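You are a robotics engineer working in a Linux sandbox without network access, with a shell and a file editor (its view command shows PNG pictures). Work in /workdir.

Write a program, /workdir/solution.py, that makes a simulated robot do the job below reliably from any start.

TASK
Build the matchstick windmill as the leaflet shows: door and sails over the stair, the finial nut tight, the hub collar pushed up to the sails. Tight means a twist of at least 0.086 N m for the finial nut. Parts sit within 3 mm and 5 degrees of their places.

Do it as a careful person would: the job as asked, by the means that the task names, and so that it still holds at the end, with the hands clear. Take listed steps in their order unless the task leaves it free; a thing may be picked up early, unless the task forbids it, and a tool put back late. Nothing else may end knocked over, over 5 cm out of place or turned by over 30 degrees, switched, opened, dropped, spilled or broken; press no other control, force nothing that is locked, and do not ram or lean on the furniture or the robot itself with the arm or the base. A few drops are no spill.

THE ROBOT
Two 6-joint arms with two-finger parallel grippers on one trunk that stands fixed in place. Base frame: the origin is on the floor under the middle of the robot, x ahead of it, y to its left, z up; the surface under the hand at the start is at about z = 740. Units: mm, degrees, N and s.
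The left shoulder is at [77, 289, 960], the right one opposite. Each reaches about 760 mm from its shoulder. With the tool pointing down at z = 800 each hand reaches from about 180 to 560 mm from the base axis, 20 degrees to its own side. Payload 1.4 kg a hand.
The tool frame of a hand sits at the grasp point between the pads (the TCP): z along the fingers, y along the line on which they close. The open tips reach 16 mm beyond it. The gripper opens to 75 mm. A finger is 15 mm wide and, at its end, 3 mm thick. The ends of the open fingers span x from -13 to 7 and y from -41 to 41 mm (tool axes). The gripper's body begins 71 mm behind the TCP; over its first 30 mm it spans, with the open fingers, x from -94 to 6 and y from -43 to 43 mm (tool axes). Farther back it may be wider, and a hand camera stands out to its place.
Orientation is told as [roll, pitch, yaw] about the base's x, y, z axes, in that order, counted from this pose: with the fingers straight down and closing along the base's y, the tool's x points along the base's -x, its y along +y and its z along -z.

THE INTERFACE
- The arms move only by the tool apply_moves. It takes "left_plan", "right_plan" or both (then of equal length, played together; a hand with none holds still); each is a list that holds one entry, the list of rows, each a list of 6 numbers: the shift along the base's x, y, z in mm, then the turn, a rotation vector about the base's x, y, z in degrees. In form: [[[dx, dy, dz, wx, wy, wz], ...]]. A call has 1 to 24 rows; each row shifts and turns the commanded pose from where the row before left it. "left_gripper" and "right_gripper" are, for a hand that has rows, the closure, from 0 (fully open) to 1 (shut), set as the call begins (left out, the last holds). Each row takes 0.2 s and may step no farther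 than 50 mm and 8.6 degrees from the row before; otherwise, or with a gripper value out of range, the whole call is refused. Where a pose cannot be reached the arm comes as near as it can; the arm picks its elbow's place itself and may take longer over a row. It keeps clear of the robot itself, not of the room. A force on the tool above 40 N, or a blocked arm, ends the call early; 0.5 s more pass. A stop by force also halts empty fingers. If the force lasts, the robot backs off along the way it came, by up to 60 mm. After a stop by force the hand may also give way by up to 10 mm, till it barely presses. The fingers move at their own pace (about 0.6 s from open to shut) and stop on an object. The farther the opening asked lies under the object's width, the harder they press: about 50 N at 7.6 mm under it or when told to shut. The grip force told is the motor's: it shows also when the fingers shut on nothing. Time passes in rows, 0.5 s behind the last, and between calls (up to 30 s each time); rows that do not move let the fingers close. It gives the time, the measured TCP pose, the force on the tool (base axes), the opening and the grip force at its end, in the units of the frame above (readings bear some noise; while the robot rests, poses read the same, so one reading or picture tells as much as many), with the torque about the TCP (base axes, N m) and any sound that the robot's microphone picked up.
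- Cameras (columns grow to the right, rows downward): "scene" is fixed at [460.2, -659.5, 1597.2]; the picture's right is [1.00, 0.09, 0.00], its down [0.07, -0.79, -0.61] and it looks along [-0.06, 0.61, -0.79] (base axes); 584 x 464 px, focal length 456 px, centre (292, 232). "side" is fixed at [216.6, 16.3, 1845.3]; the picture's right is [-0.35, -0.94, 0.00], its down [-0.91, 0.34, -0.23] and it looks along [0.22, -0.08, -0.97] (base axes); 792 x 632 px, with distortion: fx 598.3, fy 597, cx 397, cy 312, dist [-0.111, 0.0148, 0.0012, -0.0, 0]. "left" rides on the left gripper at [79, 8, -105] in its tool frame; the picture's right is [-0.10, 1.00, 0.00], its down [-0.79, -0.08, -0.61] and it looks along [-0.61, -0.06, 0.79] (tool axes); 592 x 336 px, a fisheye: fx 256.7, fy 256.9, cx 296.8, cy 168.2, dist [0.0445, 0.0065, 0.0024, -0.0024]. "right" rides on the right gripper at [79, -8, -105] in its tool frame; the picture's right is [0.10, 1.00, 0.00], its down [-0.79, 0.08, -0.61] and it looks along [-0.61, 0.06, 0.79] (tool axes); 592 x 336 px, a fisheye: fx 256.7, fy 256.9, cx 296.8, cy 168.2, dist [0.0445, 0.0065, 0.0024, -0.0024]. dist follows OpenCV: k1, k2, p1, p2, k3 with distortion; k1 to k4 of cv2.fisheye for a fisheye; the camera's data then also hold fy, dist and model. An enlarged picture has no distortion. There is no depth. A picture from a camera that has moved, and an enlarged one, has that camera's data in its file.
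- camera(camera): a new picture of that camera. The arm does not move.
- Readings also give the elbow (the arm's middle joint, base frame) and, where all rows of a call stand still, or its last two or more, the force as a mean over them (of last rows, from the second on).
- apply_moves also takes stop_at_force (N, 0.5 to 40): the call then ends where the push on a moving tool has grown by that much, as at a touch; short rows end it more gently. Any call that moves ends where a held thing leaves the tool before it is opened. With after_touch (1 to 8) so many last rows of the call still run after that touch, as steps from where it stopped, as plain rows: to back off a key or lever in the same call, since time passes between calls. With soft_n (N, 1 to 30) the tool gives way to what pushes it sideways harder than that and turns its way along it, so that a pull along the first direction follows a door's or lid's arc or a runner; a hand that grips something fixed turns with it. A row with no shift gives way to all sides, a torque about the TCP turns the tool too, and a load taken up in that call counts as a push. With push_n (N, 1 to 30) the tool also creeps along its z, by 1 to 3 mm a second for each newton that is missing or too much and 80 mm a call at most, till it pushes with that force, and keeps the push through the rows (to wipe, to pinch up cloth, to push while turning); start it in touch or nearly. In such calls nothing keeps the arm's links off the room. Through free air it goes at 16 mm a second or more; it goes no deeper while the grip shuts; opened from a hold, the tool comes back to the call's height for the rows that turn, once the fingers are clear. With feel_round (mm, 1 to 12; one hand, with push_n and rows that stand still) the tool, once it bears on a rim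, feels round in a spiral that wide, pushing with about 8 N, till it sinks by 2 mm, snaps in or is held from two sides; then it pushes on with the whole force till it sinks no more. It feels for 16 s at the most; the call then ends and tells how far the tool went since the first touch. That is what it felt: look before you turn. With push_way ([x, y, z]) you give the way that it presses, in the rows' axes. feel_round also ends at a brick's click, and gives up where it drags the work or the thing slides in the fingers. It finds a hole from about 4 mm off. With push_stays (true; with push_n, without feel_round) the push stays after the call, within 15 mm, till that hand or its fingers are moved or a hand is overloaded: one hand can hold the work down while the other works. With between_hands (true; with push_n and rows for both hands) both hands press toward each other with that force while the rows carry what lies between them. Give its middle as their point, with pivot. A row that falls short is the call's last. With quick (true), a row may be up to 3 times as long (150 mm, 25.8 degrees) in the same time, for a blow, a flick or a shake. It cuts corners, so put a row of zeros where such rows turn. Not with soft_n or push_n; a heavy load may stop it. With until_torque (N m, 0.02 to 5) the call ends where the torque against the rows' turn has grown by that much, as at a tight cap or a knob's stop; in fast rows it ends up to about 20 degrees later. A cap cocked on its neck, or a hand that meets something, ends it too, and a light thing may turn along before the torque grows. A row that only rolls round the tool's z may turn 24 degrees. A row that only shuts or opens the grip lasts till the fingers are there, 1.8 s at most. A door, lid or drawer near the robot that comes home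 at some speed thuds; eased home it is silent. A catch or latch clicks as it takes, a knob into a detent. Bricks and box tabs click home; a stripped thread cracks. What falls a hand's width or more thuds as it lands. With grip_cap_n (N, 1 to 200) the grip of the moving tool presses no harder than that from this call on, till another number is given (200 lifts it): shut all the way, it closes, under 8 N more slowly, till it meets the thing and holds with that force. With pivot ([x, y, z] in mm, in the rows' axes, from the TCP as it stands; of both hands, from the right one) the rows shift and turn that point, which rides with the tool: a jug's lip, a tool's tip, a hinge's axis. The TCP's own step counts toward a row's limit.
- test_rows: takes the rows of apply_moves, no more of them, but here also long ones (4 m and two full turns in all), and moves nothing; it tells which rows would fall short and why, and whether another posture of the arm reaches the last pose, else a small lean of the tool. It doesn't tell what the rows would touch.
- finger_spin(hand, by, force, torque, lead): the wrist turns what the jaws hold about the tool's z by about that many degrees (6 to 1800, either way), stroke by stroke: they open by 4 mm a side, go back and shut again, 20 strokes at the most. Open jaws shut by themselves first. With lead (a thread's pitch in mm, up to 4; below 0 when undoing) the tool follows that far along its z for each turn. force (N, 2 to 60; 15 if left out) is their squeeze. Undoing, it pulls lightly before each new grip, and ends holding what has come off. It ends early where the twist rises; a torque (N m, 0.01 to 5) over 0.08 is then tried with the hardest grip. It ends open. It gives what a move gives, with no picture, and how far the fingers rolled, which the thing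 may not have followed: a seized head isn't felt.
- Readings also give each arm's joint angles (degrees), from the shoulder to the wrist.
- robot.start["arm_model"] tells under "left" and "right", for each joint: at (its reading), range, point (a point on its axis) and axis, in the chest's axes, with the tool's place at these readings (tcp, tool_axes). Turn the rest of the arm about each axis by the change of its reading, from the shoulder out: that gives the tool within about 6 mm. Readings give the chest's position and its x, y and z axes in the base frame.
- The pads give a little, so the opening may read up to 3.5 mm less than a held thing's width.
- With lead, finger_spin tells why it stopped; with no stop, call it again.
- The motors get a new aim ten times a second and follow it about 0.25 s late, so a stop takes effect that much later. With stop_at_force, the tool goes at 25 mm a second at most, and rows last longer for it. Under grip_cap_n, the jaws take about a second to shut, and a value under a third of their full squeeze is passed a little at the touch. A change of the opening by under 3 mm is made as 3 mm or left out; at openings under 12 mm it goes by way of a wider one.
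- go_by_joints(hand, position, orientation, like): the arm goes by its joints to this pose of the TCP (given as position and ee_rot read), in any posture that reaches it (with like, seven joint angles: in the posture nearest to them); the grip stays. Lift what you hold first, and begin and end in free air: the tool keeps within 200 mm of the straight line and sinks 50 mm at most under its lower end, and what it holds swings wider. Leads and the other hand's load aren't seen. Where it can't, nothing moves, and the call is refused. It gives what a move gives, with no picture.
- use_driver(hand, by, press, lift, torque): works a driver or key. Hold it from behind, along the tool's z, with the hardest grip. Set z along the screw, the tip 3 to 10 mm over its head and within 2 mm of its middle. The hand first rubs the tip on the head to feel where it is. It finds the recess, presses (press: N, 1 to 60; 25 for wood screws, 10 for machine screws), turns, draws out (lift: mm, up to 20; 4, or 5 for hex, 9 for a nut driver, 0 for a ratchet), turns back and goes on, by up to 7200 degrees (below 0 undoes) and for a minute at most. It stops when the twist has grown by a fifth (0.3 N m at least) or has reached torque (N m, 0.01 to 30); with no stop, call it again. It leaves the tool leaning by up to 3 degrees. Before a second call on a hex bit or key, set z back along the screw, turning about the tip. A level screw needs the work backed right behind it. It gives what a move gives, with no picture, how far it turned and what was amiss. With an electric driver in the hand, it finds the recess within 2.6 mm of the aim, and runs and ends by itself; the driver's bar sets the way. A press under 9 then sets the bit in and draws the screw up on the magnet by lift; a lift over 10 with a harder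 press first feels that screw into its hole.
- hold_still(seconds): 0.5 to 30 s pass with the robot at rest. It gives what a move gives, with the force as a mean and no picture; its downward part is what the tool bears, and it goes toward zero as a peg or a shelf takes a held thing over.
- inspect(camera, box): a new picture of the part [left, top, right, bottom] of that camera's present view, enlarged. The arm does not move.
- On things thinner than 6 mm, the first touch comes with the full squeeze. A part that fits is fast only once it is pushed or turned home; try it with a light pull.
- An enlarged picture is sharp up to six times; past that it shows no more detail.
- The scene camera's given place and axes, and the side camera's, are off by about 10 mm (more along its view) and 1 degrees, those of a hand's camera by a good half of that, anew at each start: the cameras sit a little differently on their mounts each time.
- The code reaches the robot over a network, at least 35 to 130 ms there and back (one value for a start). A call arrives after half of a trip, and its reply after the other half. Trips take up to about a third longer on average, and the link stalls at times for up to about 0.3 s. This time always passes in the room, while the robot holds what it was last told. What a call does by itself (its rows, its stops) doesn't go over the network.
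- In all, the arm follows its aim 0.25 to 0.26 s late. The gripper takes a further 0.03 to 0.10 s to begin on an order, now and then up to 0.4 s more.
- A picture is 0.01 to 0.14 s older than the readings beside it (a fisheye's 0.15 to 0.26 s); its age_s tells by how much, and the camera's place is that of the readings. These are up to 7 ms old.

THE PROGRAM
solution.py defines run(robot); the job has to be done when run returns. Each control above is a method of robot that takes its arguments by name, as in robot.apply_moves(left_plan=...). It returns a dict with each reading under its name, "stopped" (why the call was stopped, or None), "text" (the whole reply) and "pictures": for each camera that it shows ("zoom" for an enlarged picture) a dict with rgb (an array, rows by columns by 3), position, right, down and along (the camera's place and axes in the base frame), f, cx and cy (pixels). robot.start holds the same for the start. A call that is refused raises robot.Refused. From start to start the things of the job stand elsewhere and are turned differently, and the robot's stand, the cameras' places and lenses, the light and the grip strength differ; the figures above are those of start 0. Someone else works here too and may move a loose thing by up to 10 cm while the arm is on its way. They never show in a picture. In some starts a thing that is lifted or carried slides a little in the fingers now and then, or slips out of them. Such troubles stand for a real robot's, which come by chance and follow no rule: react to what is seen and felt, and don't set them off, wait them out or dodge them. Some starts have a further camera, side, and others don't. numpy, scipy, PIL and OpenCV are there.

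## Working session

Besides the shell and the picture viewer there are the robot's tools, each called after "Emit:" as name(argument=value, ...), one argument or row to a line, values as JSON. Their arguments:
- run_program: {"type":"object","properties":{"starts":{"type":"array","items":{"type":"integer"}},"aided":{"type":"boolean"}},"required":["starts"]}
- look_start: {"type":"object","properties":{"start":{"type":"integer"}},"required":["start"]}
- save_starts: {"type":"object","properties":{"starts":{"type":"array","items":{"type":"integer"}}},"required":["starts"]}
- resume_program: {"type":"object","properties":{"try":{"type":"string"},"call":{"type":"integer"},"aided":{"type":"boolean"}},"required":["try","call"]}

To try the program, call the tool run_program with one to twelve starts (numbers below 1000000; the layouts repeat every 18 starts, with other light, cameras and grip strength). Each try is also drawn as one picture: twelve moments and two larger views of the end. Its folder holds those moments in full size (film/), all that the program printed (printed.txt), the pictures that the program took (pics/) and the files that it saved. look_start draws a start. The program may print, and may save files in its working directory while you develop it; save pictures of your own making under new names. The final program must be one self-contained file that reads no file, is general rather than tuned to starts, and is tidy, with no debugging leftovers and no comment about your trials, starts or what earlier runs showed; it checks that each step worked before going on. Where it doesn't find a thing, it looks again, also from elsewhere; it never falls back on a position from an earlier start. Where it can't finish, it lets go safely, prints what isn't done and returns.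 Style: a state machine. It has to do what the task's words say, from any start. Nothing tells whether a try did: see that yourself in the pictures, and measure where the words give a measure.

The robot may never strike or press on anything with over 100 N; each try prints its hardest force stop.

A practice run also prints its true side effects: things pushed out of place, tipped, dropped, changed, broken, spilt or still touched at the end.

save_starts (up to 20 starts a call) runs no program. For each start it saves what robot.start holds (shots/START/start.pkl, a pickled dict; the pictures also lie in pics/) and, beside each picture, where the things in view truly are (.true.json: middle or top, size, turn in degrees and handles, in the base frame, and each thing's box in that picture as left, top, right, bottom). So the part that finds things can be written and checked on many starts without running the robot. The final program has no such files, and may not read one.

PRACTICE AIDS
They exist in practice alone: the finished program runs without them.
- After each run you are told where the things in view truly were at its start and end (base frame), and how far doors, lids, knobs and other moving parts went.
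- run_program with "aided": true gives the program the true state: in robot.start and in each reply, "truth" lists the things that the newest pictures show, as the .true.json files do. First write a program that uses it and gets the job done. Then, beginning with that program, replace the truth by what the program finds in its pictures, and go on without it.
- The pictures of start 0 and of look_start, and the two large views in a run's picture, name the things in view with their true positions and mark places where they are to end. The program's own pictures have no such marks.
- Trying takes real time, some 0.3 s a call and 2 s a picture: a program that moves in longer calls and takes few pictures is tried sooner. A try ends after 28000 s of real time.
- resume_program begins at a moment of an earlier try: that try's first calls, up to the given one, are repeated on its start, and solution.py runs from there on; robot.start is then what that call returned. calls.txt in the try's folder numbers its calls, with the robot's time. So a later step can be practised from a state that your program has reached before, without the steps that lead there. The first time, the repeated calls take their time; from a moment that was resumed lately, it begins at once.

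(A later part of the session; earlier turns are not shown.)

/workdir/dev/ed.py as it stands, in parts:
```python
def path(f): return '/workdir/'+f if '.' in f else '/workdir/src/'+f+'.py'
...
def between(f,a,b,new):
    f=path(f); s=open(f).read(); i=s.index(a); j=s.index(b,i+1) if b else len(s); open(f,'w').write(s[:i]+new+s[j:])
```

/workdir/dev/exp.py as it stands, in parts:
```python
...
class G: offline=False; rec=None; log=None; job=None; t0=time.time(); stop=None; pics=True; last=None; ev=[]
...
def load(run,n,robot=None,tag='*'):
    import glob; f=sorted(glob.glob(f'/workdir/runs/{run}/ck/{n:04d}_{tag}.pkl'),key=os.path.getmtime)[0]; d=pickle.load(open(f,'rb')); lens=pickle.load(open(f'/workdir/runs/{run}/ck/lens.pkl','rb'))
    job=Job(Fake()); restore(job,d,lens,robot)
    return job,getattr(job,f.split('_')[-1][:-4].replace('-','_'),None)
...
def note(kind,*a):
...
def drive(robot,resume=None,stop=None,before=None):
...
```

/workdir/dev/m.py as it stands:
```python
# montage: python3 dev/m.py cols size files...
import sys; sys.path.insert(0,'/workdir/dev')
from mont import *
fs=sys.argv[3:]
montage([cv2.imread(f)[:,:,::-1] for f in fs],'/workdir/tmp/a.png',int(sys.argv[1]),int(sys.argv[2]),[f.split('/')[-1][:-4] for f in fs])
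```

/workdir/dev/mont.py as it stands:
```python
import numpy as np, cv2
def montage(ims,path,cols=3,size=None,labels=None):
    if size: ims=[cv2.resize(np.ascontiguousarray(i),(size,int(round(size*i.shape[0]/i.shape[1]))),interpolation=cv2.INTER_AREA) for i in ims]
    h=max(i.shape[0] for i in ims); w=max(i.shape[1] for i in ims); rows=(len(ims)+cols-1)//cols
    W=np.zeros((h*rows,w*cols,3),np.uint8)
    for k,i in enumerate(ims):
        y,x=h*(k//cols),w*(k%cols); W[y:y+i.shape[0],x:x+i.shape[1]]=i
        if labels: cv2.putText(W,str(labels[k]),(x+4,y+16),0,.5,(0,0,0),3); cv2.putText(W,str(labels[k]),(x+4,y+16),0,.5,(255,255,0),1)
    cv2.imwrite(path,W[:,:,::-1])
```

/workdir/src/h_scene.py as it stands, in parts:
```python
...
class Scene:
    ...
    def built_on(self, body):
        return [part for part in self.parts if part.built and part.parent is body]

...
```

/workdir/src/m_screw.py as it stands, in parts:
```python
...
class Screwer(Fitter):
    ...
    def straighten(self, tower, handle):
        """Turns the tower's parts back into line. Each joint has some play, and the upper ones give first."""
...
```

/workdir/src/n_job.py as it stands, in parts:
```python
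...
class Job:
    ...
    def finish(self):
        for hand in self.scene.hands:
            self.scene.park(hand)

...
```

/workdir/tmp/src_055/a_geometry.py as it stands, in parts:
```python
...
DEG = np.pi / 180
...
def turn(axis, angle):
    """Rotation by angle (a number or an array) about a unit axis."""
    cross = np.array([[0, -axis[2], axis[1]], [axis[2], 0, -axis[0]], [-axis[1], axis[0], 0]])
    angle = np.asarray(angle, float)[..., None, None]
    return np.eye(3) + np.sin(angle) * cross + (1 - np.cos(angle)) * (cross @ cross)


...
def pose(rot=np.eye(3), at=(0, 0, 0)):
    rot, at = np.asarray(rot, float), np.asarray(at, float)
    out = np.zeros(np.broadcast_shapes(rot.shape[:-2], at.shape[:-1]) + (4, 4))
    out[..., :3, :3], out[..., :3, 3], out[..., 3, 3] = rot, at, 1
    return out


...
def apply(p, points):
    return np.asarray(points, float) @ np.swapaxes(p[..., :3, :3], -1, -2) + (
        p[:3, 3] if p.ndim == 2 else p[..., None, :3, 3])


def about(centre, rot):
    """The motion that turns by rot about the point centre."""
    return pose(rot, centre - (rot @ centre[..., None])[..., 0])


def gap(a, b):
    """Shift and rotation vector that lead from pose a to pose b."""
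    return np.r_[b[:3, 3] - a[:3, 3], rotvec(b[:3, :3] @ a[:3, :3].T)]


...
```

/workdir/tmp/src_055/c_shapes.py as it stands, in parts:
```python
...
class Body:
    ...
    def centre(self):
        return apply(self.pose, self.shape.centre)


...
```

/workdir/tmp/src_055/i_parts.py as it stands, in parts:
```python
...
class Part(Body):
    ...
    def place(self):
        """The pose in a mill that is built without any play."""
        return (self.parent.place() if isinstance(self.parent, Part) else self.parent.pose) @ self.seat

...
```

```bash
cd /workdir; ls runs/055_start79; tail -25 runs/055_start79/log.txt | cut -c1-260; cat runs/055_start79/printed.txt | tail -5; ls dev
```

```text
calls.txt
ck
film
film.png
log.txt
o
pics
printed.txt
r
solution.py
893  joint own [-0.2 -0.1 0.3|-0.1 -0.1 -0.6] 0.61 par [-0.6 0.8 0.1|0.9 1.9 -0.6] 0.60 hand [-0.3 -0.0 0.6|0.0 0.0 -0.2] 0.54 0.9 0.8 0.5 0.7 0.7 0.6
893   rel* [7.9 1.2 1.3|0.4 -1.1 -1.5]
893  push 8.5 1.0 [-1.3 -1.1  2.1]
896  joint own [0.2 -0.1 0.1|-0.1 -0.1 -0.1] 0.65 par [-0.5 0.8 0.1|1.0 1.3 -0.6] 0.80 hand [-0.6 -0.1 0.3|0.0 0.1 -0.2] 0.51 1.0 0.9 0.9 0.7 0.7 0.6
896   rel* [7.8 1.4 1.3|0.7 -1.2 -1.1]
896  push 8.7 0.9 [-2.5 -2.   2. ]
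899  joint own [0.6 -0.0 0.3|-0.0 -0.1 -0.2] 0.49 par [0.0 0.5 0.2|0.3 -0.7 -0.3] 0.61 hand [-0.5 -0.0 -0.1|-0.1 0.1 -0.1] 0.46 0.8 0.7 0.9 0.7 0.6 0.6
899  joint own [0.6 0.0 0.4|-0.1 -0.1 -0.2] 0.47 par [0.0 0.7 0.3|0.3 -0.7 -0.3] 0.62 hand [-0.5 0.0 -0.0|-0.1 0.1 -0.1] 0.45 0.8 0.7 0.9 0.6 0.6 0.6
899   rel* [8.5 0.8 0.1|0.6 0.2 -1.3]
899  push 7.8 0.6 [-2.5 -0.5  3.1]
899 == let_go hub collar 2707s
904  joint own [-0.5 1.7 -1.9|2.4 -1.5 -0.6] 0.81 par [0.3 0.4 0.1|0.3 -0.4 -0.4] 0.79 1.0 1.0 0.8 0.7 0.7 0.7
904  seat 8.6 aside 1.6 abs [-7.0 -0.5 -2.7|1.8 -1.9 1.3]
904 == nudge hub collar 2718s
913  joint own [0.3 1.1 -2.2|-0.2 -1.8 -1.7] 0.88 par [0.3 0.4 -0.1|0.1 -0.2 -0.0] 0.90 1.0 0.0 0.0 0.6 0.7 0.7
913  seat 8.5 aside 1.7 abs [-6.6 -0.3 -3.4|-0.4 -2.6 -0.2]
921  joint own [-0.4 3.3 -1.5|-0.4 -1.0 -3.4] 0.89 par [0.5 -0.2 0.2|0.0 0.1 -1.9] 0.96 1.0 0.0 0.0 0.7 0.6 0.7
921  seat 0.9 aside 1.9 abs [1.4 2.6 -3.0|-0.6 -2.0 -2.0]
922 == accept hub collar 2757s
922 == inspect hub collar 2757s
929  mill sta 0.6/1.7(0.9) doo 0.4/2.0(0.9) wid 0.9/2.4(0.9) gal 1.1/1.9(0.6) med 1.3/0.4(1.0) nar 1.4/0.6(0.9) hea 1.5/1.0(0.8) roo 2.5/0.8(0.8) fin 1.7/6.8(0.9) tai 0.5/3.1(0.6) win 2.5/2.8(0.8) red 3.2/3.4(0.7) blu 3.9/3.7(0.6) hub 4.1/3.6(0.9) cam 0.85/588
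929  yaws [ 1.9  2.4  1.8  0.2  0.1 -1.4]
934  joint own [0.1 0.5 -2.4|0.7 -1.4 -0.2] 0.78 par [0.2 -0.2 0.1|-0.2 -0.2 0.1] 0.89 1.0 0.8 0.0 0.8 0.7 0.6
934  seat 0.1 aside 2.2 abs [1.5 2.3 -2.9|0.5 -1.5 -1.1]
934 == finish hub collar 2785s
setback: the left arm was stopped: stopped in row 8 (left hand): the held thing left the tool; the commanded pose is now the measured one
setback: the left hand finds no place to look from
the windmill is built
calls 936 2790s
__pycache__
basic.py
cams3.py
dims.py
e54.py
e55.py
e56.py
e57.py
e58.py
ed.py
errfit.py
ex.py
exp.py
exp_old.py
fitk.py
ft.py
gen.py
grid0.py
grid1.py
grid2.py
jq.py
kin.py
kin0.py
lg.sh
m.py
mont.py
ms.py
pic.py
pk.py
plans.sh
plot.py
stub.py
sum.py
t1.py
t10.py
t11.py
t12.py
t13.py
t14.py
t15.py
t16.py
t17.py
t18.py
t2.py
t20.py
t21.py
t22.py
t23.py
t24.py
t25.py
t26.py
t27.py
t28.py
t29.py
t3.py
t30.py
t31.py
t32.py
t33.py
t34.py
t35.py
t36.py
t37.py
t38.py
t39.py
t4.py
t40.py
t41.py
t42.py
t43.py
t44.py
t45.py
t46.py
t47.py
t5.py
t50.py
t51.py
t52.py
t53.py
t54.py
t55.py
t56.py
t57.py
t58.py
t59.py
t5b.py
t6.py
t7.py
t8.py
t9.py
tf.py
tf.sh
tf1.py
truth.py
x42.py
```

```bash
cd /workdir; cat src/i_parts.py
```

```text
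from h_scene import *

# ----------------------------------------------------------------------------
# The parts: how each can rest, how it can be held, and where it goes
# ----------------------------------------------------------------------------


def turns_about(axis, count):
    return list(pose(turn(axis, np.arange(count) * 2 * np.pi / count)))


ANYWHERE = (-200, 200)
LIFT = 34.0             # how far a part is lifted straight up
HOVER = 12.0            # how far a part waits before it meets its parent
PUSH_GAP = 4.0          # how far the finger tips wait before a part that they are going to push


class Grip:
    """Two faces that lie across y, and the turns that give the part's like pairs of faces.

    The pads should cover the faces, which span xs and zs, about the point best. The finger tips
    keep a margin inside x_room and z_room, on the sides that they point toward, and the fingers
    keep off the spans in the_way. They may open wider than the faces by any of spares.
    """

    def __init__(self, width, xs, zs, best, x_room=ANYWHERE, z_room=ANYWHERE, turns=(np.eye(4),),
                 margins=(4, 2.5), cost=0, the_way=((0, 0), (0, 0)), spares=(16, 10, 6)):
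        self.width, self.spans, self.best = width, np.array([xs, zs], float), np.array(best, float)
        self.room, self.turns, self.margins, self.cost = np.array([x_room, z_room]), turns, margins, cost
        self.the_way, self.spares = the_way, spares

    def placements(self):
        """For each way the fingers can point, the best tool poses and their costs."""
        def lattice(spans, step):
            return np.stack(np.meshgrid(*(np.arange(low + step / 2, high, step) for low, high in spans)),
                            -1).reshape(-1, 2)

        def under_finger(points):
            across, along = np.moveaxis(points, -1, 0)
            return (along < 0) & (along > -26) & (across < 6) & (across > 0.8 * along - 6.9)

        near = np.clip(self.spans, self.best[:, None] - 16, self.best[:, None] + 16)
        face, tips = lattice(near, 1.5), lattice(self.best[:, None] + [-12, 12], 1)
        obstacle = lattice(self.the_way, 0.5)
        for sign, angle in itertools.product((1, -1), range(0, 360, 10)):
            rot = aligning(Y, sign * Y) @ turn(Y, angle * DEG)
            axes = rot[::2, ::2]
            covered, blocked = (under_finger((points - tips[:, None]) @ axes) for points in (face, obstacle))
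            count = covered.sum(1) + 1e-6
            cost = 9 * np.exp(-count * 1.5 ** 2 / 60) + norm(covered @ face / count[:, None] - self.best) / 2.5
            corners = tips[:, None] + np.outer([-6.9, 6], axes[:, 0])
            inside = np.c_[corners.min(1) - self.room[:, 0], self.room[:, 1] - corners.max(1)]
            inside = inside[:, np.r_[-axes[:, 1], axes[:, 1]] > -0.1].min(1) - 100 * blocked.any(1)
            for k in {np.where(inside >= margin, cost, np.inf).argmin() for margin in self.margins}:
                if inside[k] >= min(self.margins) and count[k] * 1.5 ** 2 > 26:
                    tip = np.array([tips[k, 0], 0, tips[k, 1]])
                    yield pose(rot, tip - rot @ (0, 0, FINGER[0][0])), self.cost + cost[k]


class Grasp:
    """The tool's pose in a part's frame, the width it closes on, and how much less it is liked."""

    def __init__(self, tool, width, cost, openings):
        self.tool, self.width, self.cost, self.openings = tool, width, cost, openings


class Part(Body):
    """A part of the kit. It goes along way, over the last depth mm, to its seat on its parent.

    Its mouth has to pass a tight place on its guide gate mm before the seat, and is then turned on
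    by twist. From catch mm beyond the gate it stays on by itself. Once let go, it may fall short of
    its seat by leeway mm, which is more where a later step takes it home. A level part slides best
    if it lifts the front of its parent by rise degrees; it may be let go halt mm early, and then pushed.
    If it has a bore, only a close look along that axis tells how it is turned.
    """

    def __init__(self, name, solids, symmetries, grips, parent, seat, depth, way=-Z):
        super().__init__(Shape(solids), None)
        self.name, self.symmetries, self.grips = name, symmetries, grips
        self.parent, self.seat, self.depth, self.way = parent, seat, depth, way
        self.mouth, self.gate, self.twist = way * (self.shape.corners @ way).max(), depth, 0.0
        self.level = abs(way[2]) < 0.5
        self.guide, self.catch, self.leeway, self.rise = parent, 4.5 if self.level else 2, 1.8, 0.0
        self.holder, self.least_tilt, self.halt, self.bore = None, 15 * DEG, 0.0, None
        self.sighting, self.last_place, self.shunned = None, None, []
        self.in_holder = self.handled = self.built = False
        self.skin = Skin(self.shape)
        shares = np.bincount(self.skin.sample_materials, minlength=STEEL)[:STEEL]
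        self.colour = np.argmax(shares * np.where(np.arange(STEEL) == WOOD, 0.25, 1))
        self.showiness = self.skin.areas.mean() * np.mean(self.skin.materials < STEEL) * (2 + (self.colour != WOOD))
        self.rests = self.find_rests()
        self.ups = np.array([(rest @ s)[2, :3] for rest, _ in self.rests for s in symmetries])
        self.lookalikes = self.find_lookalikes()
        self.grasps = self.find_grasps()

    def find_rests(self):
        """The unlike ways to lie on a plane at height 0, each with the tilt that it can stand."""
        hulls = [ConvexHull(corners) for corners, material in self.shape.solids if material != DARK]
        mass = np.average([h.points.mean(0) for h in hulls], 0, [h.volume for h in hulls])
        corners, rests = np.vstack([h.points for h in hulls]), []
        for *down, offset in np.unique(ConvexHull(corners).equations.round(4), axis=0):
            rest = pose(aligning(down, -Z), (0, 0, -offset))
            rest[:2, 3] = -apply(rest, self.shape.centre)[:2]
            points, middle = apply(rest, corners), apply(rest, mass)
            foot = ConvexHull(points[points[:, 2] < 0.3, :2], qhull_options="QJ").equations
            tilt = np.arctan2(-(foot[:, :2] @ middle[:2] + foot[:, 2]).max(), middle[2])
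            alike = any((s[:3, :3] @ down) @ other[2, :3] < -0.98 for s in self.symmetries for other, _ in rests)
            if tilt > 1.8 * DEG and not alike:
                rests.append((rest, tilt))
        return sorted(rests, key=lambda r: -r[0][2, 2] - r[1] / 10)

    def find_lookalikes(self):
        """The turns that are no symmetries and yet leave the part looking much the same."""
        corners = max(self.shape.solids, key=lambda solid: ConvexHull(solid[0]).volume)[0]
        middles = [(corners.min(0) + corners.max(0)) / 2, self.shape.centre]
        found = [np.eye(4)]
        for axis, eighths in itertools.product((Z, X, Y), range(1, 8)):
            turns = [about(middle, turn(axis, eighths * 45 * DEG)) for middle in middles]
            offs = [np.abs(self.shape.distance(apply(turned, self.skin.samples))).mean() for turned in turns]
            turned = turns[np.argmin(offs)]
            if min(offs) < 0.085 * self.shape.radius and all(self.apart(turned, other)[1] > 20 for other in found):
                found.append(turned)
        return found[1:]

    def apart(self, a, b):
        """By how many mm and degrees two poses differ, symmetries aside."""
        cosine = (np.einsum("sij,ij->s", np.array(self.symmetries)[:, :3, :3], a[:3, :3].T @ b[:3, :3]).max() - 1) / 2
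        return norm(apply(a, self.shape.centre) - apply(b, self.shape.centre)), np.arccos(np.clip(cosine, -1, 1)) / DEG

    def tilt(self, at):
        """By how much a pose is off the nearest way to rest."""
        return np.arccos(min((self.ups @ at[2, :3]).max(), 1))

    def along_bore(self, sights):
        """How nearly some lines of sight run along the bore, from 0 to 1."""
        return 1 if self.bore is None else np.abs(unit(sights) @ self.pose[:3, :3] @ self.bore)

    def turned(self, poses, vectors):
        """A stack of poses, each turned about the part's middle by a rotation vector."""
        centres = apply(poses, self.shape.centre[None])[:, 0]
        rots = Rotation.from_rotvec(vectors).as_matrix() @ poses[:, :3, :3]
        return pose(rots, centres - rots @ self.shape.centre)

    def find_grasps(self):
        """All ways to put the pads on the gripping places without the hand meeting the part."""
        grasps, itself = [], [Body(self.shape, np.eye(4))]
        for grip in self.grips:
            tools, costs = (np.array(a) for a in zip(*grip.placements()))

            def fits(opening, backs, room):
                balls, ways = gripper_balls(opening), [grip.turns[0] @ tools @ shift(0, 0, -back) for back in backs]
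                return np.min([clearance(apply(way, balls[:, :3]), balls[:, 3], itself, 3) for way in ways], 0) > room

            openings = [min(grip.width + spare, FULL_OPENING) for spare in grip.spares]
            opened = np.transpose([fits(opening, (0, 8, 16, 28), 0.25) for opening in openings])
            for k in np.flatnonzero(fits(grip.width + 2.5, (0,), 0.1) & opened.any(1)):
                wide = list(itertools.compress(openings, opened[k]))
                grasps += [Grasp(turned @ tools[k], grip.width, costs[k], wide) for turned in grip.turns]
        return grasps

    def pushes(self):
        """Ways to put the finger tips before a level part: shut at the shaft's end, or else astride the shaft."""
        opening = 0.0 if self.guide is self.parent else 15.5
        face, tip = shift((self.shape.low[0] - PUSH_GAP) * X), shift(-FINGER[0][1], 0, -FINGER[0][0])
        return [Grasp(face @ rolled @ pose(tool_axes(0, lean * DEG)) @ tip, opening, 0, [opening])
                for rolled in turns_about(X, 16) for lean in (48, 58, 68)]

    def forget(self):
        if self.pose is not None:
            self.last_place = self.centre
        self.pose, self.sighting, self.in_holder, self.built = None, None, False, False

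    def goal(self, short=0.0):
        """The pose that falls short of the seat by so much."""
        return self.parent.pose @ shift(-short * self.way) @ self.seat

    def place(self):
        """The pose in a mill that is built without any play."""
        return (self.parent.place() if isinstance(self.parent, Part) else self.parent.pose) @ self.seat

    def miss(self, at):
        """How far a pose falls short of the seat, and how far its mouth lies beside the way there."""
        off = (apply(at, self.mouth) - apply(self.goal(), self.mouth)) @ self.parent.pose[:3, :3]
        return -off @ self.way, norm(np.cross(off, self.way))

    def skew(self):
        """The motion by which the guide is off its seat on the parent."""
        return np.eye(4) if self.guide is self.parent else self.guide.pose @ inv(self.guide.goal())

    def entered(self, at):
        """How far the mouth has got beyond the gate."""
        return self.gate - self.miss(inv(self.skew()) @ at)[0]

    def astray(self, at):
        """How far the mouth lies beside the guide's opening."""
        return self.miss(inv(self.skew()) @ at)[1]

    def is_caught(self):
        return self.pose is not None and self.is_at_seat(self.pose) and self.entered(self.pose) > self.catch

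    def is_seated(self):
        return self.is_caught() and self.miss(self.pose)[0] < self.leeway

    def is_at_seat(self, at):
        """Whether a pose lies on the last stretch of the way to the seat."""
        short, aside = self.miss(at) if self.guide.built else (np.inf, np.inf)
        return -6 < short < self.depth + 6 and aside < 8

    def lift(self, at):
        """The motion that takes the part from a pose into free air: off its seat, or else straight up."""
        if self.is_at_seat(at):
            return self.goal(self.depth + HOVER) @ inv(self.goal(self.miss(at)[0]))
        return shift(LIFT * Z)


def make_parts(ground):
    """The parts in the leaflet's order."""
    once, square, eighths = turns_about(Z, 1), turns_about(Z, 4), turns_about(Z, 8)[:4]

    def by_peg(z, cost):
        return Grip(16, (-8, 8), (z, z + 10), (0, z + 5), z_room=(z, 200), turns=square[:2], cost=cost)

    def by_wall(width):
        half = 0.207 * width
        return Grip(width - 2, (-half, half), (0, 30), (0, 18), (-half - 4, half + 4), (0, 200), eighths, (8,))

    def tier(name, width, band, parent, height):
        return Part(name, tier_solids(width, band), square, [by_wall(width), by_peg(30, 3)],
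                    parent, shift(0, 0, height), 11)

    def sail(name, colour, seat, depth):
        blades = [end @ pose(turn(Z, 90 * DEG)) for end in turns_about(X, 2)]
        grips = [Grip(5, (21.3, 65.9), (-11.8, 11.8), (y, 0), (18, 200), (-11.8, 11.8), blades, (4, 13), cost)
                 for y, cost in ((35, 0), (52, 1))]
        grips.append(Grip(23.5, (-3.5, 3.5), (-11.7, 11.7), (0, 0), (-3.5, 3.5), turns=[pose(turn(X, 90 * DEG))],
                          margins=(1.5, -0.6), cost=3))
        grips.append(Grip(23.5, (-3.5, 3.5), (2, 11.7), (0, 7), (-3.5, 3.5), turns=turns_about(X, 2),
                          margins=(-0.6,), cost=8, the_way=((-3, 3), (-2.75, 2.75)), spares=(6,)))
        part = Part(name, sail_solids(colour), [a @ b for a in turns_about(X, 2) for b in turns_about(Z, 2)],
                    grips, head, shaft.seat @ seat, depth, X)
        part.lookalikes += [shift(0, -10.6, 0), shift(0, 10.6, 0)]
        return part

    stair = Part("stair", stair_solids(), once, [Grip(24, (-4, 16), (0, 13), (7, 7), z_room=(0, 200), margins=(4, 2))],
                 ground, shift(-38, 0, 12), 7)
    door = Part("door tier", door_tier_solids(), once, [by_wall(60), by_peg(30, 3)], ground, shift(TOWER_ON_GROUND), 11)
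    wide = tier("wide tier", 55, RED, door, 30)
    by_boss = Grip(49, (-10, 10), (5, 18), (0, 12), z_room=(5, 200), turns=eighths)
    gallery = Part("gallery", gallery_solids(), square, [by_boss, by_peg(18, 2)], wide, shift(0, 0, 30), 11)
    medium = tier("medium tier", 49, BLUE, gallery, 18)
    narrow = tier("narrow tier", 44, GREEN, medium, 30)
    by_sides = Grip(40, (-30, 45), (0, 26), (2, 15), z_room=(0, 200), margins=(6,))
    by_top = Grip(15, (-7.5, 7.5), (26, 34), (0, 30), z_room=(26, 200), turns=square[1:2], margins=(1.5,), cost=5)
    by_height = Grip(26, (12, 45), (-20, 20), (22, 0), z_room=(-20, 20), turns=[pose(turn(X, 90 * DEG), (0, 0, 13))],
                     margins=(6,), cost=2, the_way=((-10, 10), (-10, 10)))
    head = Part("head", head_solids(), once, [by_sides, by_top, by_height], narrow, shift(0, 0, 30), 11)
    roof = Part("roof", roof_solids(), square,
                [Grip(44, (-22, 22), (0, 9), (0, 5), z_room=(0, 200), turns=square[:2], margins=(0.4,))],
                head, shift(0, 0, 26), 31.5)
    by_rim = Grip(17.8, (-3.5, 3.5), (0, 12), (0, 6), (-8.9, 8.9), (-1, 200), turns_about(Z, 24)[:12], (3,))
    nut = Part("finial nut", nut_solids(), turns_about(Z, 24), [by_rim], head, shift(0, 0, 48), 9.5)
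    by_faces = [Grip(5, (-7.5, 26.5), (18, 46), best, z_room=(13, 200), margins=(6,), cost=cost)
                for best, cost in (((4, 31), 0), ((13, 37), 2))]
    by_edges = Grip(34, (-2.5, 2.5), (27, 39), (0, 33), (-2.5, 2.5), turns=[pose(turn(Z, 90 * DEG), (9.5, 0, 0))],
                    margins=(-0.3,), cost=6)
    vane = Part("tail vane", vane_solids(), once, by_faces + [by_edges], head, shift(33.5, 0, 13), 13)
    by_block = Grip(16, (-16, 0), (-8, 8), (-8, 0), (-200, 0), (-8, 8), turns_about(X, 4)[:2])
    shaft = Part("wind shaft", shaft_solids(), turns_about(X, 4), [by_block], head, shift(-30, 0, 15.4), 19, X)
    red = sail("red sail", RED, shift(-19.5, 0, 0), 29.5)
    blue = sail("blue sail", BLUE, pose(turn(X, 90 * DEG), (-26.5, 0, 0)), 22.5)
    by_flats = Grip(22, (-6, 6), (-4.6, 4.6), (0, 0), (-6, 6), (-11, 11), turns_about(X, 8)[:4], (3, 2))
    collar = Part("hub collar", collar_solids(), [a @ b for a in turns_about(X, 4) for b in turns_about(Z, 2)],
                  [by_flats], head, shaft.seat @ shift(-36, 0, 0), 15.5, X)
    nut.least_tilt = vane.least_tilt = 7 * DEG
    roof.gate, vane.catch, shaft.catch, shaft.rise, collar.catch = 22.5, 5, 7.5, 1.5, 6
    nut.twist, nut.catch, nut.leeway = -70 * DEG, 1.5, 8
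    shaft.leeway, red.leeway, blue.leeway, collar.leeway = 2.5, 2.5, 2.5, 1.3
    red.guide = blue.guide = collar.guide = shaft
    collar.halt, collar.bore = 4.0, X
    vane.holder, blue.holder = shift(60, -365, 0), pose(turn(X, 90 * DEG), (-100, -275, 66))
    return [stair, door, wide, gallery, medium, narrow, head, roof, nut, vane, shaft, red, blue, collar]
```

```bash
cd /workdir; for d in runs/05[0-5]_*; do if grep -q "== finish" $d/log.txt 2>/dev/null; then echo "$(basename $d) str=$(grep -c '== straighten' $d/log.txt) late=$(sed -n '/== inspect/,$p' $d/log.txt | grep -c '== straighten') $(grep yaws $d/log.txt | tail -1 | cut -d' ' -f3-) $(grep ' seat ' $d/log.txt | tail -1 | cut -d' ' -f3-)"; fi; done
```

```text
050_start48 str=1 late=0 yaws [0.4 3.4 2.2 1.2 1.2 0.6] seat 0.3 aside 2.0 abs [1.3 0.0 -3.1|-0.0 -3.4 0.5]
050_start49 str=1 late=0 yaws [ 2.2  1.8  1.2 -1.3 -1.5 -1.2] seat 0.2 aside 2.1 abs [0.9 0.3 -2.9|-0.3 -2.4 -1.0]
050_start51 str=2 late=0 yaws [1.2 1.1 0.8 0.8 0.6 0.5] seat 0.2 aside 2.0 abs [1.8 -1.1 -2.8|0.4 -3.2 0.3]
050_start52 str=2 late=0 yaws [2.  3.7 3.  1.5 0.2 0.3] seat 0.4 aside 1.9 abs [1.1 0.5 -2.9|0.3 -3.2 0.1]
050_start53 str=1 late=0 yaws [ 0.5  1.7  2.1  1.3  0.7 -0.1] seat 0.1 aside 1.9 abs [1.7 0.2 -2.8|0.8 -2.5 -0.2]
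052_start54 str=1 late=0 yaws [0.2 1.9 1.8 2.6 1.5 0.9] seat 0.3 aside 2.3 abs [1.3 -1.3 -2.9|0.5 -3.3 0.5]
052_start56 str=4 late=0 yaws [1.1 2.5 2.3 2.  1.6 0.6] seat 0.3 aside 2.3 abs [1.2 -0.3 -2.7|-0.0 -3.0 -0.0]
052_start58 str=1 late=0 yaws [ 0.9  0.7 -0.2 -1.5 -2.8 -1.3] seat 0.1 aside 2.6 abs [1.3 1.0 -2.9|-0.8 -2.3 -1.3]
052_start59 str=1 late=0 yaws [ 2.3  2.9  1.6  0.2 -1.  -0.8] seat 0.0 aside 2.5 abs [1.7 0.7 -3.0|-0.1 -1.8 -1.4]
052_start60 str=0 late=0  
052_start63 str=1 late=0 yaws [ 1.4  2.   1.2 -0.2  0.3 -1.5] seat 0.2 aside 1.8 abs [1.7 1.1 -2.9|0.8 -3.3 -0.4]
053_start55 str=1 late=0 yaws [-2.7  0.   0.2 -0.9 -1.7 -0.8] seat -0.1 aside 2.5 abs [1.6 0.8 -2.9|-0.5 -1.9 -1.4]
053_start57 str=3 late=1 yaws [ 1.6  1.6  1.1  1.1  0.2 -0.2] seat 0.0 aside 2.3 abs [1.5 -0.8 -3.0|-0.3 -2.3 -0.7]
053_start61 str=5 late=0 yaws [ 1.7  2.7  2.7  0.6 -1.2 -0.6] seat 0.0 aside 1.7 abs [1.2 -0.3 -3.2|-0.3 -3.6 -0.0]
053_start62 str=0 late=0  seat -0.0 aside 0.3 abs [-0.8 0.2 -0.4|-0.4 -0.1 0.9]
053_start64 str=1 late=0 yaws [-1.1  0.8  1.4  1.9 -0.1 -0. ] seat 0.1 aside 2.2 abs [2.2 0.7 -3.0|0.2 -2.6 -0.3]
053_start65 str=2 late=0 yaws [1.9 1.7 2.1 1.6 1.2 0.8] seat -0.1 aside 2.1 abs [1.3 -0.2 -2.9|0.3 -2.1 0.7]
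053_start78 str=2 late=0 yaws [-1.6 -0.5  1.3  0.5  0.1  0.1] seat 0.1 aside 2.1 abs [1.9 0.1 -3.1|-0.5 -2.0 -0.5]
055_start67 str=1 late=0 yaws [ 1.3  1.2 -1.  -1.6 -1.3 -0.3] seat -0.0 aside 2.4 abs [1.5 -0.2 -3.2|-0.1 -2.1 -0.0]
055_start68 str=1 late=0 yaws [1.2 3.2 0.3 1.6 0.8 1.5] seat 0.2 aside 1.8 abs [1.4 -2.0 -2.7|0.3 -1.7 0.7]
055_start70 str=4 late=0 yaws [1.1 2.1 1.4 1.9 0.9 0.8] seat 0.3 aside 2.0 abs [1.5 -0.3 -2.9|0.6 -2.6 0.3]
055_start71 str=2 late=0 yaws [0.  2.3 1.5 2.1 1.2 0.9] seat 0.3 aside 1.9 abs [1.8 -1.3 -2.9|0.0 -2.2 -0.5]
055_start79 str=2 late=0 yaws [ 1.9  2.4  1.8  0.2  0.1 -1.4] seat 0.1 aside 2.2 abs [1.5 2.3 -2.9|0.5 -1.5 -1.1]
055_start81 str=2 late=0 yaws [0.6 1.5 1.4 0.8 1.1 0.3] seat -0.0 aside 1.9 abs [1.7 -1.3 -3.0|0.6 -2.9 0.5]
055_start82 str=1 late=0 yaws [-0.8  1.5  1.6  1.7  1.  -0.3] seat 0.1 aside 2.1 abs [1.8 0.6 -2.8|-0.1 -3.2 -0.5]
```

```bash
cd /workdir; export OMP_NUM_THREADS=1 OPENBLAS_NUM_THREADS=1; cat > tmp/e3.py <<'EOF'
import sys; sys.path.insert(0,'/workdir/dev')
from ed import *
between('m_screw','''    def excess_yaw(self, part):''','''    def straighten(self''','''    def asides(self, part, motions):
        """How far beside their places the things on a part would be after each of some motions."""
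        return np.array([apply(motions, other.centre[None])[:, 0, 1] - apply(other.place(), other.shape.centre)[1]
                         for other in self.scene.built_on(part)])

    def excess_yaw(self, part):
        """How far a part is turned beyond the yaw that brings it, and what is on it, nearest to their places."""
        yaw, choices = gap(part.place(), part.pose)[5], np.radians(np.arange(-3, 3.1, 0.25))
        asides = self.asides(part, about(part.pose[:3, 3], turn(Z, choices - yaw)))
        return yaw - choices[np.argmin(((asides / 3) ** 4).sum(0) + (choices / (5 * DEG)) ** 4)]

    def next_twist(self, tower, tolerance=1.1):
        """The turn of the tower's top that takes its lowest part that is turned too far toward its place."""
        *tiers, top = tower
        yaws = np.array([gap(part.place(), part.pose)[5] for part in tiers] + [self.excess_yaw(top)])
        note('yaws', yaws / DEG, self.asides(top, np.eye(4)[None]).T)  #dev
        strict = (np.abs(self.asides(top, np.eye(4)[None])) > 2).any()
        wrong = np.abs(yaws) > np.radians([2.2 + tolerance] * len(tiers) + [tolerance / (1 + strict)])
        return -yaws[wrong.argmax()] if wrong.any() else 0.0

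''')
EOF
python3 tmp/e3.py; grep -n "def about" -A6 src/a_geometry.py; grep -n "def turn" -A8 src/a_geometry.py; cat > dev/t60.py <<'EOF'
from exp import *
import glob
for run in ['055_start79','055_start68','055_start71','055_start81','052_start63','052_start58']:
    f=sorted(glob.glob(f'/workdir/runs/{run}/ck/*finish.pkl'))[-1]; job,st=load(run,int(os.path.basename(f)[:4]),tag='finish')
    print(run,job.worker.next_twist(job.tower,1.5)/DEG)
EOF
cd dev; python3 t60.py
```

```text
76:def about(centre, rot):
77-    """The motion that turns by rot about the point centre."""
78-    return pose(rot, centre - (rot @ centre[..., None])[..., 0])
79-
80-
81-def gap(a, b):
82-    """Shift and rotation vector that lead from pose a to pose b."""
40:def turn(axis, angle):
41-    """Rotation by angle (a number or an array) about a unit axis."""
42-    cross = np.array([[0, -axis[2], axis[1]], [axis[2], 0, -axis[0]], [-axis[1], axis[0], 0]])
43-    angle = np.asarray(angle, float)[..., None, None]
44-    return np.eye(3) + np.sin(angle) * cross + (1 - np.cos(angle)) * (cross @ cross)
45-
46-
47-def expm(vector):
48-    return turn(unit(vector), norm(vector))
  yaws [ 1.9  2.4  1.8  0.2  0.1 -1.1] [[0.5 0.5 0.5 1.6 1.9 2.  2.3]]
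055_start79 1.1182454649506695
  yaws [1.2 3.2 0.3 1.6 0.8 1.5] [[-1.  -1.2 -0.1 -1.9 -2.2 -2.2 -2. ]]
055_start68 -1.514086329403031
  yaws [0.  2.3 1.5 2.1 1.2 1.1] [[-0.8 -0.8  0.2 -1.2 -1.1 -0.9 -1.3]]
055_start71 0.0
  yaws [0.6 1.5 1.4 0.8 1.1 0.5] [[-0.8 -0.8 -1.8 -1.5 -1.7 -1.8 -1.3]]
055_start81 0.0
  yaws [ 1.4  2.   1.2 -0.2  0.3 -1.3] [[ 0.5  0.5 -1.5  1.2  1.1  1.3  1.1]]
052_start63 0.0
  yaws [ 0.9  0.7 -0.2 -1.5 -2.8 -1.1] [[ 0.6 -0.3 -1.3  1.1  1.   1.   1. ]]
052_start58 0.0
```

```bash
cd /workdir; grep -n '!!' runs/055_start70/log.txt | cut -c1-200; sed -n '/^8[23][0-9] == locate red/,$p' runs/055_start70/log.txt | head -50 | cut -c1-220
```

```text
237:304 !! the left arm finds no free way route<travel<take<take<run
281:378 !! something keeps the fingers from the finial nut grip<take<take<run
292:393 !! something keeps the fingers from the finial nut grip<take<take<run
549:835 !! the right arm fell short run<follow<glide<enter<<genexpr>
560:845 !! the right arm fell short run<follow<glide<enter<<genexpr>
```

```bash
cd /workdir; sed -n '228,300p' runs/055_start70/log.txt | cut -c1-200; echo ......; sed -n '535,575p' runs/055_start70/log.txt | cut -c1-200
```

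```text
299 == let_go head 649s
303  joint own [-0.4 0.1 -0.4|0.3 0.1 0.3] 0.83 par [-0.2 0.3 -0.3|-0.0 -0.1 0.2] 1.00 
303  seat 0.3 aside 0.3 abs [-0.9 0.7 -0.4|-0.1 0.0 0.3]
303 == accept head 656s
303 == locate roof 656s
303 == make_room roof 656s
303 == plan roof 656s
303  plan L cost 8.4 w 44 open 60 60 lean 40 q [ 37.  13. 103.  26. 113.  31.]
303 == take roof 656s
304 !! the left arm finds no free way route<travel<take<take<run
304 == recover roof 660s
306 == review roof 661s
312  mill sta 0.4/1.1(1.0) doo 0.8/0.3(1.0) wid 0.7/0.6(1.0) gal 1.2/0.3(0.9) med 1.4/0.2(1.0) nar 1.9/0.9(1.0) hea 1.8/0.2(0.9) cam 0.82/662 0.93/764
312 == locate roof 674s
312 == make_room roof 674s
312 == plan roof 674s
312  plan L cost 12.8 w 44 open 60 60 lean 50 q [ 39.   8. 115.  11. 119.  29.]
312 == take roof 674s
317  confirm [1.5 -0.7 -0.0|-0.0 -0.0 -0.2] s0.95 c1.4 cam 0.41/9
319  missed [1.6 -1.0 0.9|0.1 0.2 -0.2]
320  closed 43.1 44
322  load [0.3 0.4 -1.0|0.5 -0.9 0.5] s1.00 c2.4 n1 cam 0.45/10
322 == plan roof 695s
322  plan L cost 2.3 w 44 open None 60 lean 51 q [ 39.   7. 116.   9. 119.  28.]
322 == present roof 695s
330  joint own [-1.6 0.6 -0.8|0.7 0.1 0.3] 0.99 par [-0.3 0.5 -0.3|0.4 0.2 0.3] 0.84 hand [-0.7 0.5 -0.2|0.1 0.0 0.0] 0.77 
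330  load [-0.9 0.2 -0.8|0.1 0.0 0.1] s0.99 c2.3 n1 cam 0.00/0 0.83/119
330  joint own [-0.1 0.3 0.1|0.7 0.0 0.4] 0.99 par [-0.2 0.5 -0.1|0.3 0.2 0.3] 0.84 hand [-0.7 0.5 0.0|0.1 -0.0 0.0] 0.79 
330   rel [-2.2 -2.3 21.7|-0.6 0.2 -0.7]
330 == join roof 717s
333  joint own [0.4 0.7 0.9|0.2 -0.1 0.4] 1.00 par [-0.1 -0.1 -0.0|-0.1 0.1 0.1] 0.86 hand [0.3 0.7 0.5|-0.2 0.3 0.0] 0.79 
333   rel [-0.8 -1.6 14.9|-0.5 0.1 -0.5]
347  peck -0.3 [-2.8  2.7  3. ]
350  joint own [-0.4 0.8 0.0|0.2 0.2 0.3] 0.99 par [0.1 -0.5 0.4|0.0 0.1 -0.1] 0.86 hand [-0.0 0.8 0.3|-0.0 0.1 0.0] 0.73 
350   rel [-0.0 -0.4 11.3|0.0 0.5 -0.2]
358  peck 8.8 [-1.6  2.  -0.8]
360  joint own [-0.4 0.7 0.0|1.3 0.7 0.6] 0.99 par [-0.1 0.5 -0.2|0.3 -0.1 -0.1] 0.78 hand [-0.1 0.4 0.1|0.7 0.1 0.0] 0.77 
360   rel* [-1.4 0.8 -8.5|2.7 3.6 0.3]
360  entered 8.5 1.6
363  joint own [0.2 0.3 0.3|0.4 -0.9 0.4] 0.99 par [1.4 -0.5 -0.1|0.5 0.4 0.2] 0.94 hand [0.2 0.3 0.0|0.2 0.0 0.1] 0.75 
363   rel* [0.3 -0.4 -22.0|-0.8 -1.4 -0.2]
363  push 0.5 [ 3.  -2.5  1.8]
363 == let_go roof 771s
367  joint own [0.8 -0.2 -0.6|-0.5 0.0 0.3] 0.95 par [0.8 -0.1 -0.2|-0.3 -0.1 0.2] 0.88 
367  seat 0.1 aside 0.2 abs [-0.0 1.1 -0.2|-0.3 0.3 0.5]
367 == accept roof 777s
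367 == locate finial nut 777s
367 == make_room finial nut 777s
367 == plan finial nut 778s
367  plan L cost 11.2 w 17.8 open 33.8 33.8 lean 30 q [32. 16. 90. 41. 99. 17.]
367 == take finial nut 779s
374  confirm [-0.2 -0.5 -0.0|-0.0 0.0 -0.2] s0.77 c2.0 cam 0.75/9
377  missed [0.7 -3.7 9.7|0.6 0.1 0.4]
378 !! something keeps the fingers from the finial nut grip<take<take<run
378 == recover finial nut 808s
380 == review finial nut 809s
386  mill sta 0.4/1.3(1.0) doo 0.7/0.3(1.0) wid 0.7/0.6(0.9) gal 1.0/0.3(0.9) med 1.1/0.3(1.0) nar 1.5/1.0(1.0) hea 1.1/0.6(0.9) roo 1.2/2.1(1.0) cam 0.83/653 0.92/695
386 == locate finial nut 824s
386 == make_room finial nut 824s
386 == plan finial nut 825s
386  plan L cost 12.7 w 17.8 open 33.8 33.8 lean 40 q [ 39.  16.  92.  41. 122.  48.]
386 == take finial nut 826s
391  confirm [0.1 -0.4 -0.0|0.0 0.0 0.1] s0.82 c2.0 cam 0.88/14
392  missed [5.3 -6.1 7.8|1.0 0.3 -0.4]
393 !! something keeps the fingers from the finial nut grip<take<take<run
393 == recover finial nut 843s
395 == review finial nut 844s
401  mill sta 0.4/1.1(0.9) doo 0.6/0.2(1.0) wid 0.7/0.8(0.9) gal 1.1/0.2(0.9) med 1.1/0.2(1.0) nar 1.3/0.5(1.0) hea 1.1/0.4(0.9) roo 1.2/1.3(0.9) cam 0.76/633 0.95/742
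401 == locate finial nut 857s
401 == make_room finial nut 857s
401 == plan finial nut 858s
401  plan L cost 12.9 w 17.8 open 27.8 33.8 lean 30 q [33. 16. 90. 41. 99. 16.]
401 == take finial nut 858s
......
817 == plan red sail 2283s
817  plan R cost 15.0 w 23.5 open None 39.5 lean 90 q [ 69.  48. 112. -70. 150. -86.]
817 == present red sail 2283s
823  joint own [0.9 -0.3 0.6|0.1 0.0 -0.5] 0.79 par [0.7 -0.2 -0.0|0.1 -0.6 0.6] 0.90 hand [0.1 -0.3 0.6|0.0 0.1 0.1] 0.67 0.9 0.8 0.5 0.9
823  load [0.9 -0.0 0.3|0.1 -0.1 -0.5] s0.81 c1.2 n1 cam 0.86/305 0.78/312
823  joint own [0.0 -0.0 0.4|0.1 -0.0 -0.0] 0.80 par [0.6 -0.2 0.0|0.0 -0.5 0.5] 0.94 hand [0.1 -0.4 0.6|0.0 0.1 0.1] 0.66 0.9 0.9 0.5 0.9
823   rel [-11.8 3.3 4.5|1.3 2.4 -2.8]
823 == join red sail 2305s
826  joint own [0.1 -0.9 1.0|0.0 0.2 -0.0] 0.79 par [0.0 -0.4 -0.2|-0.1 -0.1 0.0] 0.95 hand [0.1 -0.8 0.9|0.0 0.1 0.1] 0.62 0.9 0.8 0.5 0.9
826   rel [-5.5 0.1 2.4|0.5 1.1 -1.0]
831  peck 4.9 [-0.3 -0.1 -1. ]
833  joint own [0.1 -0.4 0.1|0.0 0.1 0.2] 0.77 par [4.1 -0.2 0.9|-0.2 2.3 1.8] 0.94 hand [-1.0 0.0 -0.5|0.2 -0.3 0.1] 0.65 1.0 0.8 0.5 0.9
833   rel* [-0.9 -1.3 -7.2|-0.6 0.1 -3.5]
833  entered -0.9 7.3
835 !! the right arm fell short run<follow<glide<enter<<genexpr>
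835 == recover red sail 2337s
839 == plan red sail 2344s
839  plan R cost 20.7 w 23.5 open None 39.5 lean 91 q [ 69.  49. 113. -74. 150. -88.]
839 == present red sail 2345s
843  joint own [-0.2 -0.3 -0.1|-0.0 0.3 0.1] 0.74 par [1.1 -0.3 -0.1|-0.1 0.3 2.0] 0.94 hand [0.0 -0.3 0.1|0.1 0.1 0.1] 0.47 1.0 0.8 0.5 0.8
843  load [-0.2 0.0 -0.1|0.0 0.4 0.1] s0.75 c1.4 n1 cam 0.84/277 0.85/466
843  joint own [-0.1 -0.1 -0.1|-0.0 0.3 -0.0] 0.73 par [1.0 -0.3 -0.1|-0.0 0.3 2.0] 0.95 hand [0.0 -0.4 0.1|0.1 0.1 0.1] 0.47 1.0 0.8 0.5 0.8
843   rel [-13.0 1.6 -1.5|0.2 2.4 -2.4]
843 == join red sail 2355s
844   <apply_moves> right hand out of reach, approached as far as the arm can: row 1 (row 1: the arm would meet the robot's body; short by 4.0 mm and 1.0 degrees)
845 !! the right arm fell short run<follow<glide<enter<<genexpr>
845 == recover red sail 2358s
848 == plan red sail 2363s
848  plan R cost 29.5 w 23.5 open None 39.5 lean 91 q [ 68.  48. 115. -74. 147. -87.]
848 == present red sail 2364s
852  joint own [-0.0 -0.3 0.1|-0.1 0.3 0.1] 0.73 par [-0.1 0.0 0.3|-0.1 0.1 -0.0] 0.98 hand [-0.0 -0.3 0.1|0.0 0.1 0.1] 0.61 0.9 0.8 0.4 0.8
852  load [0.0 0.1 -0.1|-0.0 0.2 0.1] s0.76 c1.4 n1 cam 0.84/296 0.86/198
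852  joint own [0.1 -0.0 -0.2|-0.1 0.2 0.0] 0.75 par [0.1 0.0 0.3|-0.1 0.1 -0.0] 0.97 hand [0.0 -0.5 0.0|0.1 0.1 0.1] 0.63 0.9 0.8 0.4 0.8
852   rel [-12.9 0.1 -2.6|-0.0 2.2 -0.1]
852 == join red sail 2373s
855  joint own [0.3 -0.6 0.5|-0.0 0.0 -0.1] 0.75 par [-0.1 0.0 -0.0|-0.2 0.1 -0.2] 0.91 hand [-0.1 -0.3 0.4|0.0 0.1 0.0] 0.62 0.9 0.8 0.4 0.8
855   rel [-7.9 -0.1 0.2|-0.0 0.1 0.7]
865  peck 2.0 [ 0.4  2.2 -1.9]
867  joint own [-0.0 -0.4 0.4|-0.0 0.2 0.1] 0.76 par [2.7 0.2 0.7|0.2 1.3 0.9] 0.93 hand [0.0 1.1 1.1|0.5 -0.2 0.1] 0.61 0.9 0.8 0.4 0.8
867   rel* [-0.9 1.2 -4.9|0.2 -0.7 1.0]
867  entered -0.9 5.1
```

```bash
cd /workdir; ls runs/055_start70/o | grep -E '^0(37|39|40)'; sed -n '300,312p' runs/055_start70/log.txt | cut -c1-200; python3 dev/t54.py 055_start70 374 378 left 2>&1 | tail; python3 dev/m.py 3 420 runs/055_start70/o/0374_confirm* runs/055_start70/o/0391_confirm* runs/055_start70/o/0386_mill0*
```

```text
0374_confirm_fini.jpg
0391_confirm_fini.jpg
0401_mill0.jpg
0401_mill1.jpg
0406_confirm_fini.jpg
401 == take finial nut 858s
406  confirm [-0.4 -0.3 -0.0|0.0 0.0 -0.3] s0.79 c2.0 cam 0.88/7
407  missed [1.0 -1.4 0.7|0.2 0.2 -0.1]
408  closed 16.8 17.8
410  load [0.3 0.7 -1.0|0.5 -0.1 0.0] s0.74 c1.4 n1 cam 1.00/5
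410 == plan finial nut 873s
410  plan L cost 1.3 w 17.8 open None 33.8 lean 31 q [ 33.  16.  90.  40. 100.  16.]
410 == present finial nut 873s
417  joint own [-1.0 0.7 0.8|0.0 -0.1 -0.0] 0.69 par [0.0 0.0 -0.3|-0.1 0.2 0.3] 0.85 hand [-0.1 0.5 0.4|0.0 0.0 -0.0] 0.71 1.0
417  load [-0.7 0.2 0.2|0.1 0.0 -0.0] s0.69 c1.7 n1 cam 0.88/22 0.70/7
417  joint own [-0.2 0.3 0.3|-0.1 -0.4 -0.0] 0.69 par [0.0 0.1 -0.1|-0.1 0.1 0.3] 0.85 hand [-0.1 0.6 0.6|0.0 0.0 -0.0] 0.70 1.0
417   rel [-0.7 -0.1 7.4|0.4 0.0 -0.5]
417 == join finial nut 891s
375 [ 59.5  45.4  89.8  35.1  60.4 -79.1] [ 1.   1.8  1.4 -2.3 -0.2  0.5] cmd [ 60.5  47.2  91.2  32.9  60.1 -78.6]
376 [ 59.5  45.5  89.7  35.2  60.2 -79.2] [ 1.1  1.8  1.5 -2.3 -0.4 -0.3] cmd [ 60.5  47.2  91.2  32.9  59.8 -79.5]
377 [ 59.5  45.4  89.8  35.1  60.3 -79.2] [ 1.4  2.3  1.9 -3.   0.1  0.1] cmd [ 60.9  47.7  91.7  32.   60.4 -79.1]
378 [ 57.1  43.2  87.1  41.9  60.4 -81.6] [-0.4 -2.1  0.3 -0.3 -1.  -0.7] cmd [ 56.8  41.1  87.4  41.6  59.4 -82.3]
```

View /workdir/tmp/a.png

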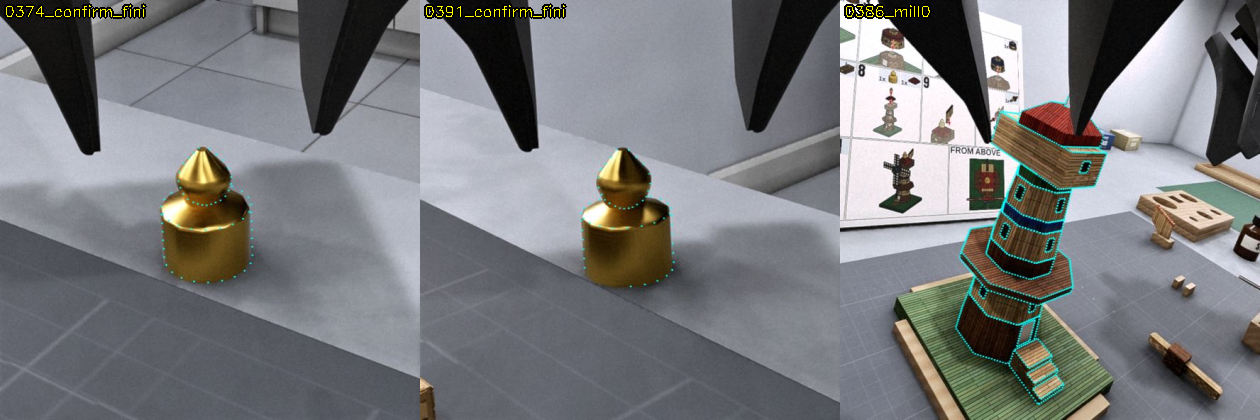

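```bash
cd /workdir; cat > solution.py <<'EOF'
import sys; sys.path.insert(0,'/workdir/dev')
from exp import *
def run(robot):
    drive(robot,resume=('055_start75',484),stop=lambda j,n: n=='recover' and len(G.ev)>15)
EOF
ls runs/055_start75/ck | grep 0484; rm -rf runs/05[0-3]_*/pics
```

```text
0484_plan.pkl
0484_present.pkl
0484_recover.pkl
```

Emit:
resume_program(
  try="055_start75",
  call=484,
)

```text
start 75: the program ran to its end; ended at 2113 s after 600 calls; force stops 0; side effects: none; picture: runs/056_start75/film.png
truly, at the start (base frame, mm): door tier middle [480.0, 299.0, 772.0], turned 127.0 degrees; wide tier middle [256.0, 157.0, 772.0], turned 103.0 degrees; mill gallery middle [472.0, 484.0, 766.0], turned 152.0 degrees; medium tier middle [203.0, 431.0, 767.0], turned 104.0 degrees; narrow tier middle [278.0, 563.0, 772.0], turned -3.0 degrees; door stair middle [377.0, 392.0, 758.0], turned -152.0 degrees; mill head middle [343.0, -298.0, 760.0], turned -98.0 degrees; mill roof middle [452.0, -254.0, 759.0], turned 63.0 degrees; tail vane middle [443.0, -185.0, 778.0], turned -90.0 degrees; wind shaft middle [300.0, 40.0, 760.0], turned -90.0 degrees; sail arm middle [565.0, -173.0, 743.0], turned -101.0 degrees; sail arm middle [274.0, -95.0, 818.0], turned -165.0 degrees; hub collar middle [274.0, -190.0, 763.0], turned -90.0 degrees; finial nut middle [520.0, 175.0, 761.0], turned 123.0 degrees; mill ground middle [389.0, 180.0, 763.0], turned -90.0 degrees; windmill kit board middle [374.0, 180.0, 759.0], turned -90.0 degrees
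truly, at the end (base frame, mm): door tier middle [399.0, 180.0, 784.0], turned -88.0 degrees; wide tier middle [399.0, 180.0, 814.0], turned 92.0 degrees; mill gallery middle [399.0, 180.0, 838.0], turned -88.0 degrees; medium tier middle [400.0, 180.0, 862.0], turned -88.0 degrees; narrow tier middle [400.0, 179.0, 892.0], turned -89.0 degrees; door stair middle [351.0, 181.0, 770.0], turned -90.0 degrees; mill head middle [408.0, 179.0, 931.0], turned -89.0 degrees; mill roof middle [400.0, 179.0, 939.0], turned 90.0 degrees; tail vane middle [442.0, 180.0, 941.0], turned -89.0 degrees; wind shaft middle [356.0, 179.0, 916.0], turned -90.0 degrees; sail arm middle [350.0, 179.0, 915.0], turned -90.0 degrees; sail arm middle [344.0, 178.0, 915.0], turned 1.0 degrees; hub collar middle [334.0, 179.0, 914.0], turned 90.0 degrees; finial nut middle [400.0, 179.0, 962.0], turned 126.0 degrees; burnisher middle [289.0, -382.0, 779.0], turned -90.0 degrees; rubbing cork middle [219.0, -382.0, 771.0], turned -90.0 degrees
setback: the left hand finds no place to look from
setback: the left hand finds no place to look from
setback: the left hand finds no place to look from
setback: the left hand finds no place to look from
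setback: the left hand finds no place to look from
setback: the left hand finds no place to look from
setback: the left hand finds no place to look from
setback: the left hand finds no place to look from
the windmill is built
calls 1084 2480s
```

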